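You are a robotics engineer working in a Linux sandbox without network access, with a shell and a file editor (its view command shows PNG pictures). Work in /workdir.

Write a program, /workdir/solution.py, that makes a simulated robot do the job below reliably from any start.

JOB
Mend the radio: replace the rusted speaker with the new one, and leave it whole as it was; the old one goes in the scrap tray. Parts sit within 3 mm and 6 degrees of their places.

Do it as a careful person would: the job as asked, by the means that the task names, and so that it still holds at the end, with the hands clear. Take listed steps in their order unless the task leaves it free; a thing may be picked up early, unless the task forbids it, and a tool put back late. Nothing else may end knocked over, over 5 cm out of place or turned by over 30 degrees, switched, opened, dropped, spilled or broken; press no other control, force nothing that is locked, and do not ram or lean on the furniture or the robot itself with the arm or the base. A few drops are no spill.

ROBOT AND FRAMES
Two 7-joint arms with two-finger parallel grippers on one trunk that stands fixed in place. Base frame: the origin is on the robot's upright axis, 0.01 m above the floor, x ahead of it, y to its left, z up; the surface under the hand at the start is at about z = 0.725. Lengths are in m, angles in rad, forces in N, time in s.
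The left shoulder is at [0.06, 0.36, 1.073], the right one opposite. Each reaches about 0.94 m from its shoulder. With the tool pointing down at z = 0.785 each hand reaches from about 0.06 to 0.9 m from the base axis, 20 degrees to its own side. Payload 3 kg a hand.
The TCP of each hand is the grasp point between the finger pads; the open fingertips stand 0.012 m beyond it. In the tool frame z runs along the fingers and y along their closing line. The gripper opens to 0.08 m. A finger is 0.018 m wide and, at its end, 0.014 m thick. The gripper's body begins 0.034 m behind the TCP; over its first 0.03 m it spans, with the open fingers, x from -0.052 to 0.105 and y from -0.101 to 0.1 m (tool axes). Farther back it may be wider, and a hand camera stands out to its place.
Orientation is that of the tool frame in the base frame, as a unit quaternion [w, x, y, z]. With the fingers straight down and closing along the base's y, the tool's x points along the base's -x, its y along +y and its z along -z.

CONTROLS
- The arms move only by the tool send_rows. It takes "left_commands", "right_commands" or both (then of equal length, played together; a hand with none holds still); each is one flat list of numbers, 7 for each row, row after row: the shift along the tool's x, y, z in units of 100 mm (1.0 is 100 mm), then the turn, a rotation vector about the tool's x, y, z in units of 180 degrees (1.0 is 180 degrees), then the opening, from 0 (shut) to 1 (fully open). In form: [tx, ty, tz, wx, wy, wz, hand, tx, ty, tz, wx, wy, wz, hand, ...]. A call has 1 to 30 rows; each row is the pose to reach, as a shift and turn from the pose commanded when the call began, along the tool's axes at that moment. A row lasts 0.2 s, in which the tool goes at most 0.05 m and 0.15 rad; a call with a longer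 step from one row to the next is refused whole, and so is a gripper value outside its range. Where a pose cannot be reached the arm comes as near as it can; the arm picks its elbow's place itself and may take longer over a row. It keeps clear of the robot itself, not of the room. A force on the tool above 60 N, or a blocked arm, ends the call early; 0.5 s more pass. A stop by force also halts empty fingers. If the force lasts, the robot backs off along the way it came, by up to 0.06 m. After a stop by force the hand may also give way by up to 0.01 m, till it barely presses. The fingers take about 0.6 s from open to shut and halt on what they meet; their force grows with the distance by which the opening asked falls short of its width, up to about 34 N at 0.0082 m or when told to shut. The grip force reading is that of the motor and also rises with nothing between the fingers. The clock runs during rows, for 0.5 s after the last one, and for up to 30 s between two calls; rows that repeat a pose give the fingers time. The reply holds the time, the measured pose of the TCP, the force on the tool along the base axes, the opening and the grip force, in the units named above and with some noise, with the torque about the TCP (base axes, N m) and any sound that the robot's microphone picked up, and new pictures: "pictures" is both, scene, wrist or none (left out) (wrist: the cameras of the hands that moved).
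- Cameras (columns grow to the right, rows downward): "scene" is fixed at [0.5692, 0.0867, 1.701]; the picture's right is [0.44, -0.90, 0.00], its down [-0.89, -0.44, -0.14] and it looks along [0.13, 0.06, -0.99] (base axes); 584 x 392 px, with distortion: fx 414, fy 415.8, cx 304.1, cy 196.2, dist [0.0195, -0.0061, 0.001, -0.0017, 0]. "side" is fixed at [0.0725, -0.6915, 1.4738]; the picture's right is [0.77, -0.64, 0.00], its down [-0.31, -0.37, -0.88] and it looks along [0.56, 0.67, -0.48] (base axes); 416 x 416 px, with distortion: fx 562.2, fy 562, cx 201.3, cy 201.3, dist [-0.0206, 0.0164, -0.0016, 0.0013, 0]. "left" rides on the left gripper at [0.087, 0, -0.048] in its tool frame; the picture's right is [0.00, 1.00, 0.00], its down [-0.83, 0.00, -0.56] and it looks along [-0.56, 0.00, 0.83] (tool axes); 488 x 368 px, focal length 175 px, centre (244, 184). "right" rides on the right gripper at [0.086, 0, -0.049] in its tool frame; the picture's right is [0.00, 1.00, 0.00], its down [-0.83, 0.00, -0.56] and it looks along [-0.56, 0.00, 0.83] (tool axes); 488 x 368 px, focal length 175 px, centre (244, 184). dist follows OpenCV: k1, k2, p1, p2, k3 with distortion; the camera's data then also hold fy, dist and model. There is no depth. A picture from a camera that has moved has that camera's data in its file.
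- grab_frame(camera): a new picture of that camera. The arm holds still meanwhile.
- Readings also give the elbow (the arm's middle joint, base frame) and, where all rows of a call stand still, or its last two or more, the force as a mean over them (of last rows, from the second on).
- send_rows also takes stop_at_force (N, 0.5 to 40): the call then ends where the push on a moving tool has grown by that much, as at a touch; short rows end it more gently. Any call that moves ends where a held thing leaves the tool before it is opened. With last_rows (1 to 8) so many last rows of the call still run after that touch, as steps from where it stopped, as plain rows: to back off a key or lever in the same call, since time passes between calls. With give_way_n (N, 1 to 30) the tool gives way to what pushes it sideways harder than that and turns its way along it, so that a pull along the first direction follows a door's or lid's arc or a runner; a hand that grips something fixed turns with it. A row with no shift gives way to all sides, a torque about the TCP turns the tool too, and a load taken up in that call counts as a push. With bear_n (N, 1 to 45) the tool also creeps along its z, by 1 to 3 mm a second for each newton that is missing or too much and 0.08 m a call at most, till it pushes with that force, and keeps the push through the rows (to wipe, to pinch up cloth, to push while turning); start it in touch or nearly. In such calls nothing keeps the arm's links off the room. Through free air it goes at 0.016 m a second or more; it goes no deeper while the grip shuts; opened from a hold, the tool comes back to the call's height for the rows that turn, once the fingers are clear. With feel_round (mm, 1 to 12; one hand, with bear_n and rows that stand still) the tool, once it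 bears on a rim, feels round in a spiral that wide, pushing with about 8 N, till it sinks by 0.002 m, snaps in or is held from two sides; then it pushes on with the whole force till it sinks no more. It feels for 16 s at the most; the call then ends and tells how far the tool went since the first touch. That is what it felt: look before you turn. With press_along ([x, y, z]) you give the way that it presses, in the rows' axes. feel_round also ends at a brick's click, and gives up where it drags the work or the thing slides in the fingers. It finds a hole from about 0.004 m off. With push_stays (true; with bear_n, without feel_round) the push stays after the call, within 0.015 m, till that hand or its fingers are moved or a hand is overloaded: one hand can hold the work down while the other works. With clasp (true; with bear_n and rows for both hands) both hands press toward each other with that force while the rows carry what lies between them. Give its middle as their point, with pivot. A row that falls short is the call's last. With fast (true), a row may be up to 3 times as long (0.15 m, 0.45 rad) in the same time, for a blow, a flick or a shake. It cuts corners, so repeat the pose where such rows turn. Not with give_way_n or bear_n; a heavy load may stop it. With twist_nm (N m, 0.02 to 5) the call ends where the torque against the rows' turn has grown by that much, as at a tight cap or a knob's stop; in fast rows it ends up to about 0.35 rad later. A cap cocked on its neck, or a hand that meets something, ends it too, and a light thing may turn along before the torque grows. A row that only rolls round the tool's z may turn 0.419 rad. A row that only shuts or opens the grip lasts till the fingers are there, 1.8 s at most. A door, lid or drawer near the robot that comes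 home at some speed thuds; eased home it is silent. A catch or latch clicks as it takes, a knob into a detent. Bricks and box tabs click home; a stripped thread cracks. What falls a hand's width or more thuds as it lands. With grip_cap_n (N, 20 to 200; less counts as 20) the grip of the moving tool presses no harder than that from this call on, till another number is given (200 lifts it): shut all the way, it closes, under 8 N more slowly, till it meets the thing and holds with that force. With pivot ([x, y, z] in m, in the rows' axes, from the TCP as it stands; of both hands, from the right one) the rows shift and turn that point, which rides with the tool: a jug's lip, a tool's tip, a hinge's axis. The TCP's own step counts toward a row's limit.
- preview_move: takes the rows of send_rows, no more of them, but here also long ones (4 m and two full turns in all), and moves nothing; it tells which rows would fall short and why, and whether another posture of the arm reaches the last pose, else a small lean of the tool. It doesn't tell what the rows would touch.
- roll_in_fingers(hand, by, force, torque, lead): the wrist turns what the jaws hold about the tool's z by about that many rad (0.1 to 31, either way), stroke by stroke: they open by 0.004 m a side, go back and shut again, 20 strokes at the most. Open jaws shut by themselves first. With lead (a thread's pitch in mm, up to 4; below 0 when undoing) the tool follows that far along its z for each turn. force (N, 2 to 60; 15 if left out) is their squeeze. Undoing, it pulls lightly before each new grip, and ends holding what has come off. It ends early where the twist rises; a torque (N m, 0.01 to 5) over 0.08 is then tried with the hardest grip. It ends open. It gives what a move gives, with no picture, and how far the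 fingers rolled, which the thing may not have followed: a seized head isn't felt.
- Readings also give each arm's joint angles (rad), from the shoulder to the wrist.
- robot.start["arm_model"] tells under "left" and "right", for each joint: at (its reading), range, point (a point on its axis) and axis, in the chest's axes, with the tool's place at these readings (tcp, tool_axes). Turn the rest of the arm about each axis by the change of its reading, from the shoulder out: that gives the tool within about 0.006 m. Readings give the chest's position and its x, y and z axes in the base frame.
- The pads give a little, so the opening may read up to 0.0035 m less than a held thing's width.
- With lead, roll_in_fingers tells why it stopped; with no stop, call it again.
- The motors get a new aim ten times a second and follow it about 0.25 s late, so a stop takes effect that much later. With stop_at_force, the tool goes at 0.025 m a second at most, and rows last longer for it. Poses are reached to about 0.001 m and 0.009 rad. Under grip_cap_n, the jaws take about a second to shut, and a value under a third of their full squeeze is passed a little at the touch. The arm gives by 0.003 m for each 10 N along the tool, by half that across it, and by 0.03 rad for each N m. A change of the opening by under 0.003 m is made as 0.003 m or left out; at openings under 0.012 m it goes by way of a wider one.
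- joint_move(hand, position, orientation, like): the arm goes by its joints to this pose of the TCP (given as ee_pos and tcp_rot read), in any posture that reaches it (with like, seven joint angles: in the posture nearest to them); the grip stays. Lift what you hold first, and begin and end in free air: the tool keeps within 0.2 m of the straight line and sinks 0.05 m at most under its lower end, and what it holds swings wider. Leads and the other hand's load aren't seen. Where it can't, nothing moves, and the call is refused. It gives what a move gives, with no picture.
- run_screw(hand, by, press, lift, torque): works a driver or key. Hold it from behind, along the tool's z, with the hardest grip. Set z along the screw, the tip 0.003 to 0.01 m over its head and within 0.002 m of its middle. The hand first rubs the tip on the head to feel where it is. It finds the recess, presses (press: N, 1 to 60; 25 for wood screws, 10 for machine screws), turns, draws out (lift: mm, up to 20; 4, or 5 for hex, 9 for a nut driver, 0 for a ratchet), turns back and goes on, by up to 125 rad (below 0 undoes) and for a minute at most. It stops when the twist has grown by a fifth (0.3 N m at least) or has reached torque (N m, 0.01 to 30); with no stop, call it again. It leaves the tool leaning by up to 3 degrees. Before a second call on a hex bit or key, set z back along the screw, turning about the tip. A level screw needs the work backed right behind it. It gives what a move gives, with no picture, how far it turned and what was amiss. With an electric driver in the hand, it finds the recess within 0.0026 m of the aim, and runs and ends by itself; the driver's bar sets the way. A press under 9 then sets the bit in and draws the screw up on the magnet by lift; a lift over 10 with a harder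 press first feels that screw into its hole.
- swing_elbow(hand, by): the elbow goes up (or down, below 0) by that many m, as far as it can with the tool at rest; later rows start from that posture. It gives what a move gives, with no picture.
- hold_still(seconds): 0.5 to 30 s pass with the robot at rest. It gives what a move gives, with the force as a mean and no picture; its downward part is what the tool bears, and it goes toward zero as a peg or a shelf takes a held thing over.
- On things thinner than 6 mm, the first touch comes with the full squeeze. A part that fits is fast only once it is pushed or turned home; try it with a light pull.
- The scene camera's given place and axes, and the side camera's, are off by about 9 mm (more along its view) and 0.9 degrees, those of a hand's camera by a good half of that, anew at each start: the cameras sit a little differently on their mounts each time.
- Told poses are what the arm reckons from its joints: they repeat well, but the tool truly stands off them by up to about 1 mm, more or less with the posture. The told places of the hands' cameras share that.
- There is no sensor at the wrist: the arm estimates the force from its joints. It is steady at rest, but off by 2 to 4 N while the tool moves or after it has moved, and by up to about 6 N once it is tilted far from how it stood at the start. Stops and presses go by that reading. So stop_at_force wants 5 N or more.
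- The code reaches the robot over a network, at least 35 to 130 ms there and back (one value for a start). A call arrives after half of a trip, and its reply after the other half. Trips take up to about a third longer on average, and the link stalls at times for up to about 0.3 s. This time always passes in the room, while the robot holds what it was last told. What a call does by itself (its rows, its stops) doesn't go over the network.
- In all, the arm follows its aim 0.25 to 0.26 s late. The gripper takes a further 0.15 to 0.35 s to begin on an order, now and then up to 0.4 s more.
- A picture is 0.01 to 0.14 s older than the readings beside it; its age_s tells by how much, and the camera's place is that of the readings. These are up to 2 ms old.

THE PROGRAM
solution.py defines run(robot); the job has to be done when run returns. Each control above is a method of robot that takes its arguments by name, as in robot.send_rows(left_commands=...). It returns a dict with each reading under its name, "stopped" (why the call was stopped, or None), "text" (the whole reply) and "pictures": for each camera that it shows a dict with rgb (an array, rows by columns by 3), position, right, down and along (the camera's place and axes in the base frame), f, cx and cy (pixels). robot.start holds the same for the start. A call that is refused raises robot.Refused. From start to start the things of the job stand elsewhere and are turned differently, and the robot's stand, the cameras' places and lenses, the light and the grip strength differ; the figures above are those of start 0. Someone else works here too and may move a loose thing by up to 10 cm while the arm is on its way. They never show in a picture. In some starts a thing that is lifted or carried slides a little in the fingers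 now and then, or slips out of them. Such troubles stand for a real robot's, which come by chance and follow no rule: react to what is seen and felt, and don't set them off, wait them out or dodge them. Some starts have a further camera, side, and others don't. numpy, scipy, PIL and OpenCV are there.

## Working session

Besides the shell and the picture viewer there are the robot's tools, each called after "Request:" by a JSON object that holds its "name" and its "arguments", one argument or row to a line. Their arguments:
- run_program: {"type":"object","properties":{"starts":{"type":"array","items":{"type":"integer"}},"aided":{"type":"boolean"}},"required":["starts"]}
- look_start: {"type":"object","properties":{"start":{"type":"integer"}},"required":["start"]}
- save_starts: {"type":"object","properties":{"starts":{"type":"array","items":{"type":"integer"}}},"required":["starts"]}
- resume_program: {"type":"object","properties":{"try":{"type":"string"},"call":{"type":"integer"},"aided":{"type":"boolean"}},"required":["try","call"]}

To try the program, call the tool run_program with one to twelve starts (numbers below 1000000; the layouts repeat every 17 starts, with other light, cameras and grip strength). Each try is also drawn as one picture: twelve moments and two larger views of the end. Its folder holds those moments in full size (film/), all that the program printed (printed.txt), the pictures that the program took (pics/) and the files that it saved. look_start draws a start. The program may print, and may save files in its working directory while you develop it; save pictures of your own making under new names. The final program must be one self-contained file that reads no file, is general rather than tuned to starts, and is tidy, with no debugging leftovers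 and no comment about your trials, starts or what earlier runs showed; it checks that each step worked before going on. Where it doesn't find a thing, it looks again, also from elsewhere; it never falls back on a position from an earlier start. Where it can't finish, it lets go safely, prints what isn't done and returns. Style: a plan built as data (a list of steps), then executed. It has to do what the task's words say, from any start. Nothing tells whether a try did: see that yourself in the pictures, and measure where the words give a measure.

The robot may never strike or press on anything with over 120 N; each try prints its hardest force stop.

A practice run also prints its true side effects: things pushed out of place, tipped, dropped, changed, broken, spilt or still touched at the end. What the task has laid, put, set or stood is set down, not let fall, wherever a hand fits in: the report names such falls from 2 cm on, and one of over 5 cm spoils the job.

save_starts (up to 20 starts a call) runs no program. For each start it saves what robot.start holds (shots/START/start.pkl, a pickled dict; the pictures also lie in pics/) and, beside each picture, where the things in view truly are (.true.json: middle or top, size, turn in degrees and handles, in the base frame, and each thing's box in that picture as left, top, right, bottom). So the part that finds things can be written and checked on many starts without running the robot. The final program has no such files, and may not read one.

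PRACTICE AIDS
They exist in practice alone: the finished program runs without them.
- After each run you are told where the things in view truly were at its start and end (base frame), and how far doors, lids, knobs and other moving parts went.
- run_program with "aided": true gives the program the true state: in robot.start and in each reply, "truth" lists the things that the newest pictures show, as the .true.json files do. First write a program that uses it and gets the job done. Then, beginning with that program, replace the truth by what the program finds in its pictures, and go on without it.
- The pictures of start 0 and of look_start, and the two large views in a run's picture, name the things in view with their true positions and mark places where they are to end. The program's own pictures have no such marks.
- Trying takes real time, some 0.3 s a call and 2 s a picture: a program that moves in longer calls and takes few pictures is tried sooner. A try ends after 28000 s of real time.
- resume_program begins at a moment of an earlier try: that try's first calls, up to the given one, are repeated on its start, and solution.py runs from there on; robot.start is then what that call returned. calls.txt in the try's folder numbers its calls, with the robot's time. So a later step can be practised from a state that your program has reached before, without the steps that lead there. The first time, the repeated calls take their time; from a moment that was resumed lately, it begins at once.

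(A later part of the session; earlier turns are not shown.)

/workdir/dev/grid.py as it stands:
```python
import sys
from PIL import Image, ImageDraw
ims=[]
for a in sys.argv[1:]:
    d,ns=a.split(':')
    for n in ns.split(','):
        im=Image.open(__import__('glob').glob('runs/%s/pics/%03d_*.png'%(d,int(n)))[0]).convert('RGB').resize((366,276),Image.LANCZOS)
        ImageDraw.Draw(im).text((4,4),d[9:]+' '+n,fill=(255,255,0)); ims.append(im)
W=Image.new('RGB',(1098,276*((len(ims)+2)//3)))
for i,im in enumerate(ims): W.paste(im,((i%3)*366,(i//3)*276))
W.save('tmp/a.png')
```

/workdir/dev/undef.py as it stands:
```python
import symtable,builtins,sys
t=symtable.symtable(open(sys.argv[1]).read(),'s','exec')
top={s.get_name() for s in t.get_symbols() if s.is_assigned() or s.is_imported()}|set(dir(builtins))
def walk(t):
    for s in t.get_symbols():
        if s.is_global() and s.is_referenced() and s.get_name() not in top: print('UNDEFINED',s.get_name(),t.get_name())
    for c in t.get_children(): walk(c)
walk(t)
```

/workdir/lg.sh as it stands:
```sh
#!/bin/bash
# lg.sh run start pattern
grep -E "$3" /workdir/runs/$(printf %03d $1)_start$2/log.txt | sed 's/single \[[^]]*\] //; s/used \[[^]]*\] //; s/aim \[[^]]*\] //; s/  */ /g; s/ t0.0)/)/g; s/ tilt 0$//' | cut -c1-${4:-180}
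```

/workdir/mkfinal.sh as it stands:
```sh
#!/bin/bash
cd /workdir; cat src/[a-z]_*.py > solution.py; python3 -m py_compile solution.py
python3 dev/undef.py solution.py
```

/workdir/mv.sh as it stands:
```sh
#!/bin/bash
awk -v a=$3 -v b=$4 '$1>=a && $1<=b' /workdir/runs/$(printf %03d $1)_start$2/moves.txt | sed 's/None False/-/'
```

```bash
cd /workdir; python3 dev/grid.py 097_start3027:316,324,340,350,356,372; sed -n 283,298p runs/097_start3027/calls.txt | awk '{print $1":"$2}' | xargs;  ./lg.sh 99 3027 'let_go ring|grasp ring' 130;  k=$(./lg.sh 99 3027 'let_go ring' | tail -1 | awk '{print $1}'); ./mv.sh 99 3027 $k $((k+2)) | sed -E 's/ j .*//' | cut -c1-130
```

```text
283:457.5 284:458.6 285:459.8 286:461.3 287:462.9 288:464.6 289:466.1 290:468.4 291:469.8 292:472.2 293:474.5 294:476.2 295:478.0 296:479.4 297:480.7 298:480.8
 208 grasp ring left (0, 1.8, 30, 0, 0) dw -0.7 off [-0.01 -0.06 0.21]
 211 let_go ring (636.2 359.3 730.0 y-5.7) held at [-0.03 0.03 -0.17 0.1 0.13 0.16] push 1.7
 261 grasp ring left (0, 1.8, 30, 0, 0) dw -0.7 off [0.28 0.08 0.55]
 271 let_go ring (690.9 59.2 736.4 y-6.1) held at [-0.01 0.17 -0.05 -0.1 -0.06 -0.22] push 3.5
271 left lower_into 5 7 False aim (691.1 59.3 750.8 y-6.2 t0.2) pose (691.1 59.4 751.5 y-6.3 t0.3) F -0 1 3.5 w 26.9
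272 left open_to 2 - aim (691.1 59.3 750.7 y-6.2 t0.2) pose (691.2 59.5 750.4 y-6.3 t0.2) F -1 1 1.4 w 29.9
273 left advance 6 - aim (690.9 59.3 795.4 y-6.2 t0.2) pose (690.7 59.0 794.8 y-6.3 t0.2) F -0 1 -0.7 w 29.9
```

View /workdir/tmp/a.png

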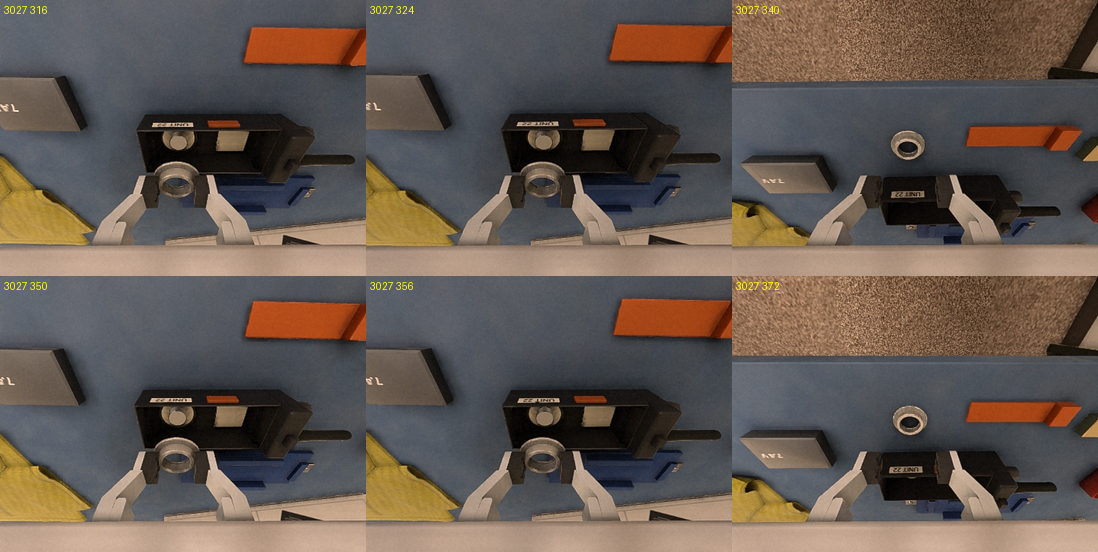

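```bash
cd /workdir; ./mkfinal.sh; awk 'length>110' solution.py; diff solution.py bak/final_e.py; cp solution.py bak/final_f.py; cp -r src bak/18; md5sum solution.py
```

```text
1713c1713
<         if not arm.rise(-20, step=3, touch=7) or arm.pose[2, 3] > goal[2, 3] + 5:
---
>         if not arm.rise(-18, step=3, touch=7) or abs(arm.pose[2, 3] - goal[2, 3]) > 4:
81fe626fa6594a660e57d99a5b033a2f  solution.py
```

Request:
{"name": "run_program", "arguments": {
  "starts": [3024,3029,3030,3031,3032,3033]
}}

```text
start 3024: the program ran to its end; ended at 821 s after 486 calls; force stops 0; side effects: none; picture: runs/100_start3024/film.png
truly, at the start (base frame, m): new speaker middle [0.735, -0.079, 0.741], turned -118.0 degrees; radio chassis middle [0.815, 0.149, 0.781], turned -96.0 degrees; flat battery pack middle [0.813, 0.126, 0.783], turned -96.0 degrees; belt clip middle [0.819, 0.182, 0.797], turned -96.0 degrees; scrap tray top [0.739, 0.378, 0.738], turned -96.0 degrees; scrap tray middle [0.739, 0.378, 0.745], turned -96.0 degrees; log book middle [0.589, -0.32, 0.743], turned -92.0 degrees; radio housing middle [0.819, 0.199, 0.77], turned -96.0 degrees
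truly, at the end (base frame, m): new speaker middle [0.813, 0.121, 0.751], turned -118.0 degrees; radio chassis middle [0.816, 0.149, 0.781], turned -96.0 degrees; flat battery pack middle [0.813, 0.126, 0.783], turned -96.0 degrees; belt clip middle [0.82, 0.183, 0.797], turned -96.0 degrees; rusted speaker middle [0.737, 0.376, 0.744], turned -89.0 degrees; scrap tray top [0.739, 0.378, 0.738], turned -96.0 degrees; yellow t-shirt middle [0.764, -0.468, 0.739], its own corners (two of the hem, then the upper outer ends) [[1.003, -0.213, 0.736], [0.95, -0.708, 0.736], [0.601, -0.82, 0.737], [0.942, -0.188, 0.737]], the middle of its top edge [0.887, -0.569, 0.74], 61% lying open; scrap tray middle [0.739, 0.378, 0.745], turned -96.0 degrees; log book middle [0.589, -0.32, 0.743], turned -92.0 degrees; radio housing middle [0.82, 0.2, 0.77], turned -96.0 degrees
take out ring: a finger met something beside the ring
take out ring: a finger met something beside the ring
The radio is mended.

start 3029: the program ran to its end; ended at 764 s after 445 calls; force stops 1, the hardest at 60 N; side effects: none; picture: runs/100_start3029/film.png
truly, at the start (base frame, m): new speaker middle [0.706, -0.091, 0.734], turned -126.0 degrees; radio chassis middle [0.815, 0.115, 0.776], turned -98.0 degrees; flat battery pack middle [0.811, 0.091, 0.778], turned -98.0 degrees; belt clip middle [0.82, 0.15, 0.793], turned -98.0 degrees; scrap tray top [0.748, 0.347, 0.732], turned -98.0 degrees; log book middle [0.57, -0.344, 0.737], turned -94.0 degrees
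truly, at the end (base frame, m): new speaker middle [0.812, 0.086, 0.745], turned -126.0 degrees; radio chassis middle [0.816, 0.115, 0.776], turned -98.0 degrees; flat battery pack middle [0.812, 0.091, 0.778], turned -99.0 degrees; belt clip middle [0.822, 0.149, 0.793], turned -97.0 degrees; rusted speaker middle [0.75, 0.344, 0.738], turned -90.0 degrees; scrap tray top [0.748, 0.347, 0.732], turned -98.0 degrees; yellow t-shirt middle [0.739, -0.499, 0.732], its own corners (two of the hem, then the upper outer ends) [[0.989, -0.254, 0.729], [0.916, -0.747, 0.729], [0.563, -0.845, 0.73], [0.928, -0.227, 0.73]], the middle of its top edge [0.859, -0.605, 0.734], 61% lying open; log book middle [0.57, -0.344, 0.737], turned -94.0 degrees; scrap tray middle [0.748, 0.347, 0.739], turned -98.0 degrees; radio housing middle [0.822, 0.167, 0.765], turned -98.0 degrees
put in new speaker: stopped in row 2 (left hand): the force on the tool passed its limit at 60 N (the readings are from after the stop); the commanded pose is now the measured one
The radio is mended.

start 3030: the program ran to its end; ended at 732 s after 451 calls; force stops 0; side effects: none; picture: runs/100_start3030/film.png
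truly, at the start (base frame, m): new speaker middle [0.659, 0.029, 0.749], turned -80.0 degrees; circuit board middle [0.808, 0.168, 0.773], turned -96.0 degrees; radio chassis middle [0.808, 0.168, 0.793], turned -96.0 degrees; flat battery pack middle [0.805, 0.143, 0.794], turned -96.0 degrees; belt clip middle [0.811, 0.203, 0.809], turned -96.0 degrees; scrap tray top [0.73, 0.397, 0.747], turned -96.0 degrees; log book middle [0.584, -0.302, 0.751], turned -92.0 degrees; scrap tray middle [0.73, 0.397, 0.754], turned -96.0 degrees
truly, at the end (base frame, m): new speaker middle [0.805, 0.137, 0.76], turned -76.0 degrees; radio chassis middle [0.808, 0.168, 0.793], turned -96.0 degrees; flat battery pack middle [0.806, 0.143, 0.794], turned -96.0 degrees; belt clip middle [0.812, 0.204, 0.809], turned -96.0 degrees; rusted speaker middle [0.729, 0.394, 0.753], turned -89.0 degrees; scrap tray top [0.73, 0.397, 0.747], turned -96.0 degrees; scrap tray middle [0.73, 0.397, 0.754], turned -96.0 degrees; yellow t-shirt middle [0.759, -0.45, 0.747], its own corners (two of the hem, then the upper outer ends) [[0.998, -0.194, 0.744], [0.947, -0.689, 0.744], [0.598, -0.802, 0.745], [0.936, -0.169, 0.745]], the middle of its top edge [0.884, -0.55, 0.748], 61% lying open; log book middle [0.584, -0.302, 0.751], turned -92.0 degrees; radio housing middle [0.812, 0.222, 0.78], turned -96.0 degrees; torch middle [0.739, -0.8, 0.79], turned -96.0 degrees; earpiece case middle [0.82, -0.799, 0.755], turned -96.0 degrees
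radio to work place: the radio came to rest too high
The radio is mended.

start 3031: the program ran to its end; ended at 736 s after 429 calls; force stops 0; side effects: none; picture: runs/100_start3031/film.png
truly, at the start (base frame, m): new speaker middle [0.68, -0.02, 0.74], turned -125.0 degrees; radio chassis middle [0.784, 0.223, 0.783], turned -92.0 degrees; flat battery pack middle [0.783, 0.198, 0.785], turned -92.0 degrees; belt clip middle [0.785, 0.258, 0.799], turned -92.0 degrees; scrap tray top [0.693, 0.447, 0.737], turned -92.0 degrees; scrap tray middle [0.693, 0.447, 0.744], turned -92.0 degrees; log book middle [0.588, -0.259, 0.742], turned -88.0 degrees; radio housing middle [0.785, 0.276, 0.771], turned -92.0 degrees
truly, at the end (base frame, m): new speaker middle [0.783, 0.192, 0.751], turned -124.0 degrees; radio chassis middle [0.784, 0.222, 0.783], turned -92.0 degrees; flat battery pack middle [0.783, 0.198, 0.785], turned -92.0 degrees; belt clip middle [0.785, 0.258, 0.799], turned -92.0 degrees; rusted speaker middle [0.694, 0.448, 0.744], turned -90.0 degrees; scrap tray top [0.693, 0.447, 0.737], turned -92.0 degrees; scrap tray middle [0.693, 0.447, 0.744], turned -92.0 degrees; yellow t-shirt middle [0.771, -0.396, 0.738], its own corners (two of the hem, then the upper outer ends) [[0.994, -0.127, 0.735], [0.973, -0.624, 0.735], [0.631, -0.758, 0.736], [0.932, -0.106, 0.736]], the middle of its top edge [0.901, -0.489, 0.739], 61% lying open; log book middle [0.588, -0.259, 0.742], turned -88.0 degrees; radio housing middle [0.785, 0.276, 0.771], turned -92.0 degrees; torch middle [0.772, -0.748, 0.777], turned -92.0 degrees; earpiece case middle [0.852, -0.741, 0.745], turned -92.0 degrees
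The radio is mended.

start 3032: the program ran to its end; ended at 765 s after 470 calls; force stops 0; side effects: none; picture: runs/100_start3032/film.png
truly, at the start (base frame, m): new speaker middle [0.673, 0.032, 0.736], turned -96.0 degrees; radio chassis middle [0.81, 0.239, 0.778], turned -91.0 degrees; flat battery pack middle [0.81, 0.215, 0.78], turned -91.0 degrees; belt clip middle [0.811, 0.274, 0.795], turned -91.0 degrees; scrap tray top [0.714, 0.46, 0.734], turned -91.0 degrees; log book middle [0.627, -0.248, 0.739], turned -87.0 degrees; scrap tray middle [0.714, 0.46, 0.74], turned -91.0 degrees
truly, at the end (base frame, m): new speaker middle [0.81, 0.21, 0.747], turned -92.0 degrees; radio chassis middle [0.811, 0.239, 0.778], turned -91.0 degrees; flat battery pack middle [0.81, 0.215, 0.78], turned -91.0 degrees; belt clip middle [0.811, 0.274, 0.795], turned -91.0 degrees; rusted speaker middle [0.713, 0.46, 0.74], turned -90.0 degrees; scrap tray top [0.715, 0.461, 0.734], turned -91.0 degrees; scrap tray middle [0.715, 0.461, 0.74], turned -91.0 degrees; yellow t-shirt middle [0.814, -0.38, 0.734], its own corners (two of the hem, then the upper outer ends) [[1.03, -0.105, 0.731], [1.021, -0.603, 0.731], [0.683, -0.745, 0.733], [0.967, -0.086, 0.733]], the middle of its top edge [0.946, -0.47, 0.736], 61% lying open; log book middle [0.627, -0.248, 0.739], turned -87.0 degrees; radio housing middle [0.81, 0.292, 0.767], turned -91.0 degrees; torch middle [0.823, -0.732, 0.776], turned -91.0 degrees; earpiece case middle [0.903, -0.723, 0.742], turned -91.0 degrees
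put in ring: the ring clings to a finger
The radio is mended.

start 3033: the program ran to its end; ended at 811 s after 476 calls; force stops 0; side effects: none; picture: runs/100_start3033/film.png
truly, at the start (base frame, m): new speaker middle [0.752, -0.012, 0.747], turned -73.0 degrees; radio chassis middle [0.812, 0.209, 0.792], turned -92.0 degrees; flat battery pack middle [0.811, 0.184, 0.793], turned -92.0 degrees; belt clip middle [0.813, 0.246, 0.809], turned -92.0 degrees; scrap tray top [0.719, 0.433, 0.744], turned -92.0 degrees; log book middle [0.62, -0.274, 0.748], turned -88.0 degrees; scrap tray middle [0.719, 0.433, 0.751], turned -92.0 degrees
truly, at the end (base frame, m): new speaker middle [0.811, 0.179, 0.758], turned -75.0 degrees; radio chassis middle [0.812, 0.21, 0.792], turned -92.0 degrees; flat battery pack middle [0.812, 0.184, 0.793], turned -92.0 degrees; belt clip middle [0.814, 0.247, 0.809], turned -92.0 degrees; rusted speaker middle [0.719, 0.431, 0.751], turned -96.0 degrees; scrap tray top [0.719, 0.432, 0.744], turned -92.0 degrees; scrap tray middle [0.719, 0.432, 0.751], turned -92.0 degrees; log book middle [0.62, -0.274, 0.748], turned -88.0 degrees; yellow t-shirt middle [0.806, -0.41, 0.745], its own corners (two of the hem, then the upper outer ends) [[1.026, -0.138, 0.742], [1.009, -0.636, 0.742], [0.669, -0.772, 0.744], [0.963, -0.118, 0.743]], the middle of its top edge [0.936, -0.502, 0.746], 61% lying open; radio housing middle [0.813, 0.265, 0.779], turned -92.0 degrees; torch middle [0.809, -0.761, 0.788], turned -92.0 degrees; earpiece case middle [0.89, -0.754, 0.753], turned -92.0 degrees
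put in chassis: the load slipped in the left hand
The radio is mended.
```

```bash
cd /workdir && md5sum solution.py bak/final_f.py && wc -l solution.py && ls
```

```text
81fe626fa6594a660e57d99a5b033a2f  solution.py
81fe626fa6594a660e57d99a5b033a2f  bak/final_f.py
2195 solution.py
__pycache__
bak
dev
lg.sh
mk.sh
mkdev.sh
mkfinal.sh
mkres.sh
mv.sh
pics
pm.sh
runs
shots
solution.py
src
start0
tmp
tools.py
```

Request:
{"name": "run_program", "arguments": {
  "starts": [3034,3035,3036,3037,3038,3039]
}}

```text
start 3034: the program ran to its end; ended at 673 s after 414 calls; force stops 0; side effects: none; picture: runs/101_start3034/film.png
truly, at the start (base frame, m): new speaker middle [0.626, -0.054, 0.75], turned -77.0 degrees; radio chassis middle [0.793, 0.159, 0.793], turned -97.0 degrees; flat battery pack middle [0.79, 0.135, 0.794], turned -97.0 degrees; belt clip middle [0.797, 0.195, 0.809], turned -97.0 degrees; scrap tray top [0.719, 0.39, 0.747], turned -97.0 degrees; log book middle [0.562, -0.307, 0.752], turned -93.0 degrees
truly, at the end (base frame, m): new speaker middle [0.789, 0.13, 0.761], turned -78.0 degrees; radio chassis middle [0.793, 0.16, 0.793], turned -97.0 degrees; flat battery pack middle [0.79, 0.136, 0.794], turned -97.0 degrees; belt clip middle [0.797, 0.195, 0.809], turned -97.0 degrees; rusted speaker middle [0.72, 0.389, 0.754], turned -90.0 degrees; scrap tray top [0.719, 0.39, 0.747], turned -97.0 degrees; yellow t-shirt middle [0.736, -0.457, 0.748], its own corners (two of the hem, then the upper outer ends) [[0.977, -0.205, 0.745], [0.92, -0.699, 0.745], [0.57, -0.807, 0.746], [0.916, -0.179, 0.746]], the middle of its top edge [0.858, -0.559, 0.749], 61% lying open; scrap tray middle [0.719, 0.39,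 0.754], turned -97.0 degrees; log book middle [0.562, -0.307, 0.752], turned -93.0 degrees; radio housing middle [0.798, 0.213, 0.781], turned -97.0 degrees
The radio is mended.

start 3035: the program ran to its end; ended at 736 s after 472 calls; force stops 0; side effects: none; picture: runs/101_start3035/film.png
truly, at the start (base frame, m): new speaker middle [0.715, -0.094, 0.747], turned -84.0 degrees; radio chassis middle [0.816, 0.146, 0.79], turned -98.0 degrees; flat battery pack middle [0.813, 0.122, 0.791], turned -98.0 degrees; belt clip middle [0.821, 0.18, 0.806], turned -98.0 degrees; scrap tray top [0.746, 0.377, 0.745], turned -98.0 degrees; log book middle [0.578, -0.317, 0.75], turned -94.0 degrees; scrap tray middle [0.746, 0.377, 0.753], turned -98.0 degrees; yellow t-shirt middle [0.749, -0.47, 0.746], its own corners (two of the hem, then the upper outer ends) [[0.995, -0.221, 0.743], [0.929, -0.715, 0.743], [0.577, -0.817, 0.744], [0.934, -0.194, 0.744]], the middle of its top edge [0.87, -0.574, 0.747], 61% lying open; radio housing middle [0.822, 0.198, 0.778], turned -98.0 degrees
truly, at the end (base frame, m): new speaker middle [0.812, 0.116, 0.758], turned -93.0 degrees; radio chassis middle [0.816, 0.146, 0.789], turned -97.0 degrees; flat battery pack middle [0.813, 0.122, 0.791], turned -98.0 degrees; belt clip middle [0.821, 0.181, 0.806], turned -97.0 degrees; rusted speaker middle [0.747, 0.374, 0.752], turned -90.0 degrees; scrap tray top [0.746, 0.377, 0.745], turned -98.0 degrees; yellow t-shirt middle [0.749, -0.47, 0.746], its own corners (two of the hem, then the upper outer ends) [[0.995, -0.221, 0.743], [0.929, -0.715, 0.743], [0.577, -0.817, 0.744], [0.934, -0.194, 0.744]], the middle of its top edge [0.87,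 -0.574, 0.747], 61% lying open; scrap tray middle [0.746, 0.377, 0.753], turned -98.0 degrees; log book middle [0.578, -0.317, 0.75], turned -94.0 degrees; torch middle [0.717, -0.82, 0.791], turned -98.0 degrees; radio housing middle [0.822, 0.198, 0.778], turned -97.0 degrees; earpiece case middle [0.798, -0.82, 0.753], turned -98.0 degrees
The radio is mended.

start 3036: the program ran to its end; ended at 1756 s after 764 calls; force stops 0; side effects: mend case was pushed out of place; picture: runs/101_start3036/film.png
truly, at the start (base frame, m): new speaker middle [0.637, 0.04, 0.731], turned -89.0 degrees; radio chassis middle [0.79, 0.221, 0.772], turned -93.0 degrees; flat battery pack middle [0.789, 0.198, 0.774], turned -93.0 degrees; belt clip middle [0.792, 0.254, 0.788], turned -93.0 degrees; scrap tray top [0.701, 0.445, 0.729], turned -93.0 degrees; scrap tray middle [0.701, 0.445, 0.737], turned -93.0 degrees; radio housing middle [0.791, 0.271, 0.761], turned -93.0 degrees; log book middle [0.592, -0.26, 0.735], turned -89.0 degrees
truly, at the end (base frame, m): new speaker middle [0.58, 0.065, 0.731], turned -89.0 degrees; speaker retainer middle [0.669, 0.171, 0.735], turned -85.0 degrees; circuit board middle [0.699, 0.592, 0.73], turned -93.0 degrees; shield can middle [0.685, 0.007, 0.731], turned -93.0 degrees; radio chassis middle [0.635, 0.645, 0.735], turned -94.0 degrees; flat battery pack middle [0.613, -0.047, 0.733], turned -93.0 degrees; belt clip middle [0.588, 0.225, 0.731], turned -93.0 degrees; rusted speaker middle [0.674, 0.142, 0.734], turned -97.0 degrees; scrap tray top [0.701, 0.445, 0.729], turned -93.0 degrees; scrap tray middle [0.701, 0.445, 0.737], turned -93.0 degrees; yellow t-shirt middle [0.775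, -0.398, 0.73], its own corners (two of the hem, then the upper outer ends) [[0.999, -0.13, 0.727], [0.975, -0.627, 0.727], [0.633, -0.759, 0.728], [0.936, -0.108, 0.728]], the middle of its top edge [0.904, -0.492, 0.731], 61% lying open; log book middle [0.592, -0.26, 0.735], turned -89.0 degrees; radio housing middle [0.684, 0.221, 0.753], turned -98.0 degrees; torch middle [0.773, -0.749, 0.774], turned -93.0 degrees; earpiece case middle [0.853, -0.743, 0.737], turned -93.0 degrees
take out ring: the load slipped in the left hand
take out ring: no hand can get at the ring
take out ring: no hand can get at the ring
take out ring: no hand can get at the ring
take out ring: no hand can get at the ring
take out ring: no hand can get at the ring
take out ring: no hand can get at the ring
take out ring: no hand can get at the ring
take out ring: no hand can get at the ring
take out ring: the hand met something above the ring
Not done: take out ring, scrap old speaker, put in new speaker, put in ring, put in board, put in can, put in chassis, put in battery, put in clip, radio to holder, clear hands

start 3037: the program ran to its end; ended at 726 s after 434 calls; force stops 0; side effects: none; picture: runs/101_start3037/film.png
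truly, at the start (base frame, m): new speaker middle [0.766, 0.022, 0.747], turned -94.0 degrees; radio chassis middle [0.788, 0.271, 0.789], turned -88.0 degrees; flat battery pack middle [0.789, 0.247, 0.791], turned -88.0 degrees; belt clip middle [0.787, 0.307, 0.806], turned -88.0 degrees; scrap tray top [0.681, 0.488, 0.744], turned -88.0 degrees; log book middle [0.629, -0.224, 0.75], turned -84.0 degrees; scrap tray middle [0.681, 0.488, 0.751], turned -88.0 degrees; radio housing middle [0.785, 0.324, 0.777], turned -88.0 degrees
truly, at the end (base frame, m): new speaker middle [0.79, 0.241, 0.758], turned -93.0 degrees; radio chassis middle [0.788, 0.271, 0.789], turned -88.0 degrees; flat battery pack middle [0.789, 0.247, 0.791], turned -88.0 degrees; belt clip middle [0.787, 0.307, 0.806], turned -88.0 degrees; rusted speaker middle [0.681, 0.488, 0.751], turned -90.0 degrees; scrap tray top [0.682, 0.488, 0.744], turned -88.0 degrees; scrap tray middle [0.682, 0.488, 0.751], turned -88.0 degrees; radio housing middle [0.785, 0.324, 0.777], turned -88.0 degrees; log book middle [0.629, -0.224, 0.75], turned -84.0 degrees; yellow t-shirt middle [0.823, -0.347, 0.745], its own corners (two of the hem, then the upper outer ends) [[1.025, -0.061, 0.742], [1.041, -0.558, 0.742], [0.711, -0.717, 0.744], [0.961, -0.045, 0.743]], the middle of its top edge [0.96, -0.43, 0.746], 61% lying open; torch middle [0.85, -0.697, 0.79], turned -88.0 degrees; earpiece case middle [0.93, -0.684, 0.751], turned -88.0 degrees
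The radio is mended.

start 3038: the program ran to its end; ended at 786 s after 462 calls; force stops 0; side effects: none; picture: runs/101_start3038/film.png
truly, at the start (base frame, m): new speaker middle [0.651, 0.037, 0.742], turned -125.0 degrees; radio chassis middle [0.79, 0.207, 0.787], turned -92.0 degrees; flat battery pack middle [0.789, 0.181, 0.789], turned -92.0 degrees; belt clip middle [0.791, 0.245, 0.805], turned -92.0 degrees; scrap tray top [0.698, 0.431, 0.739], turned -92.0 degrees; log book middle [0.599, -0.277, 0.744], turned -88.0 degrees; scrap tray middle [0.698, 0.431, 0.746], turned -92.0 degrees
truly, at the end (base frame, m): new speaker middle [0.789, 0.176, 0.754], turned -122.0 degrees; radio chassis middle [0.791, 0.208, 0.787], turned -92.0 degrees; flat battery pack middle [0.79, 0.182, 0.789], turned -92.0 degrees; belt clip middle [0.792, 0.245, 0.805], turned -92.0 degrees; rusted speaker middle [0.696, 0.429, 0.746], turned -90.0 degrees; scrap tray top [0.699, 0.43, 0.739], turned -92.0 degrees; scrap tray middle [0.699, 0.43, 0.746], turned -92.0 degrees; yellow t-shirt middle [0.784, -0.412, 0.74], its own corners (two of the hem, then the upper outer ends) [[1.004, -0.14, 0.737], [0.988, -0.638, 0.737], [0.648, -0.775, 0.738], [0.941, -0.12, 0.738]], the middle of its top edge [0.915, -0.504, 0.741], 61% lying open; log book middle [0.599, -0.277, 0.744], turned -88.0 degrees; radio housing middle [0.791, 0.264, 0.775], turned -92.0 degrees; torch middle [0.788, -0.763, 0.784], turned -92.0 degrees; earpiece case middle [0.868, -0.756, 0.747], turned -92.0 degrees
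The radio is mended.

start 3039: the program ran to its end; ended at 778 s after 473 calls; force stops 0; side effects: none; picture: runs/101_start3039/film.png
truly, at the start (base frame, m): new speaker middle [0.861, -0.049, 0.738], turned -109.0 degrees; radio chassis middle [0.822, 0.173, 0.782], turned -96.0 degrees; flat battery pack middle [0.819, 0.148, 0.784], turned -96.0 degrees; belt clip middle [0.826, 0.21, 0.8], turned -96.0 degrees; scrap tray top [0.746, 0.403, 0.735], turned -96.0 degrees; scrap tray middle [0.746, 0.403, 0.742], turned -96.0 degrees
truly, at the end (base frame, m): new speaker middle [0.819, 0.143, 0.749], turned -110.0 degrees; radio chassis middle [0.822, 0.174, 0.782], turned -96.0 degrees; flat battery pack middle [0.82, 0.148, 0.784], turned -96.0 degrees; belt clip middle [0.826, 0.21, 0.8], turned -96.0 degrees; rusted speaker middle [0.744, 0.401, 0.742], turned -90.0 degrees; scrap tray top [0.747, 0.403, 0.735], turned -96.0 degrees; scrap tray middle [0.747, 0.403, 0.742], turned -96.0 degrees; yellow t-shirt middle [0.77, -0.444, 0.735], its own corners (two of the hem, then the upper outer ends) [[1.01, -0.19, 0.732], [0.956, -0.684, 0.732], [0.606, -0.796, 0.734], [0.948, -0.164, 0.734]], the middle of its top edge [0.893, -0.545, 0.737], 61% lying open; log book middle [0.595, -0.295, 0.74], turned -92.0 degrees; radio housing middle [0.827, 0.229, 0.77], turned -96.0 degrees
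The radio is mended.
```

View /workdir/runs/101_start3036/film.png

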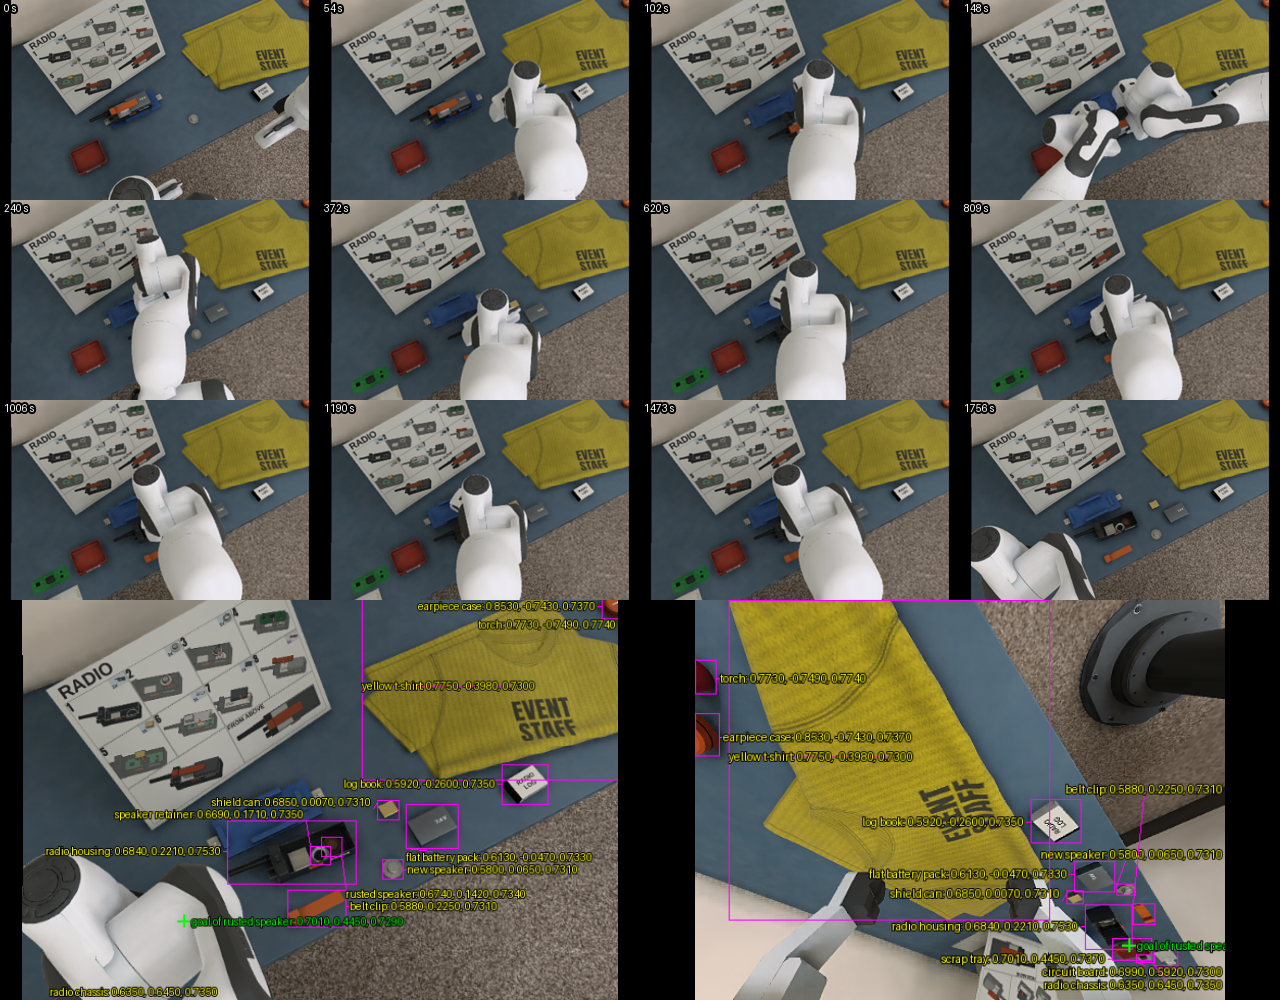

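```bash
cd /workdir && cat runs/101_start3036/printed.txt | head -50; ls runs/101_start3036; ls runs/101_start3036/pics | wc -l; cat lg.sh mv.sh pm.sh mkdev.sh mkres.sh; cat dev/grid.py
```

```text
take out ring: the load slipped in the left hand
take out ring: no hand can get at the ring
take out ring: no hand can get at the ring
take out ring: no hand can get at the ring
take out ring: no hand can get at the ring
take out ring: no hand can get at the ring
take out ring: no hand can get at the ring
take out ring: no hand can get at the ring
take out ring: no hand can get at the ring
take out ring: the hand met something above the ring
Not done: take out ring, scrap old speaker, put in new speaker, put in ring, put in board, put in can, put in chassis, put in battery, put in clip, radio to holder, clear hands
calls.txt
film
film.png
pics
printed.txt
solution.py
392
#!/bin/bash
# lg.sh run start pattern
grep -E "$3" /workdir/runs/$(printf %03d $1)_start$2/log.txt | sed 's/single \[[^]]*\] //; s/used \[[^]]*\] //; s/aim \[[^]]*\] //; s/  */ /g; s/ t0.0)/)/g; s/ tilt 0$//' | cut -c1-${4:-180}
#!/bin/bash
awk -v a=$3 -v b=$4 '$1>=a && $1<=b' /workdir/runs/$(printf %03d $1)_start$2/moves.txt | sed 's/None False/-/'
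#!/bin/bash
# pm.sh run start n : the last n strains and what follows
f=/workdir/runs/$(printf %03d $1)_start$2
k=$(grep -n ' strain ' $f/moves.txt | tail -1 | cut -d: -f1)
sed -n "$((k-$3+1)),$((k+1))p" $f/moves.txt | sed -E 's/None False//; s/ j .*//; s/ y-?[0-9.]+ t/ t/g; s/ aim//; s/pose //' | cut -c1-150
grep -h 'text:.*\(limit\|pop\)' $f/log.txt | cut -c1-130
#!/bin/bash
cd /workdir; cat src/[a-z]_*.py dev/log.py "$@" > solution.py; python3 -m py_compile solution.py
python3 dev/undef.py solution.py
#!/bin/bash
# mkres.sh RUNDIR CALL 'first step' NSTEPS [extra.py]
cd /workdir
python3 - "$@" <<'PY' > tmp/res.py
import sys,base64,zlib
d,c,first,n=sys.argv[1:5]
b=base64.b64encode(zlib.compress(open('runs/%s/s%03d.pkl'%(d,int(c)),'rb').read())).decode()
print(open('dev/restore.py').read())
print('''
def _run(robot):
    import base64,zlib
    job=_restore(Job(robot),_pk.loads(zlib.decompress(base64.b64decode(%r))))
    k=[describe(s) for s in PLAN].index(%r)
    for step in PLAN[k:k+%s]:
        if not attempt(job,step): return print('FAILED',describe(step))
    print('done')
'''%(b,first,n))
PY
./mkdev.sh tmp/res.py "${@:5}"
import sys
from PIL import Image, ImageDraw
ims=[]
for a in sys.argv[1:]:
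    d,ns=a.split(':')
    for n in ns.split(','):
        im=Image.open(__import__('glob').glob('runs/%s/pics/%03d_*.png'%(d,int(n)))[0]).convert('RGB').resize((366,276),Image.LANCZOS)
        ImageDraw.Draw(im).text((4,4),d[9:]+' '+n,fill=(255,255,0)); ims.append(im)
W=Image.new('RGB',(1098,276*((len(ims)+2)//3)))
for i,im in enumerate(ims): W.paste(im,((i%3)*366,(i//3)*276))
W.save('tmp/a.png')
```

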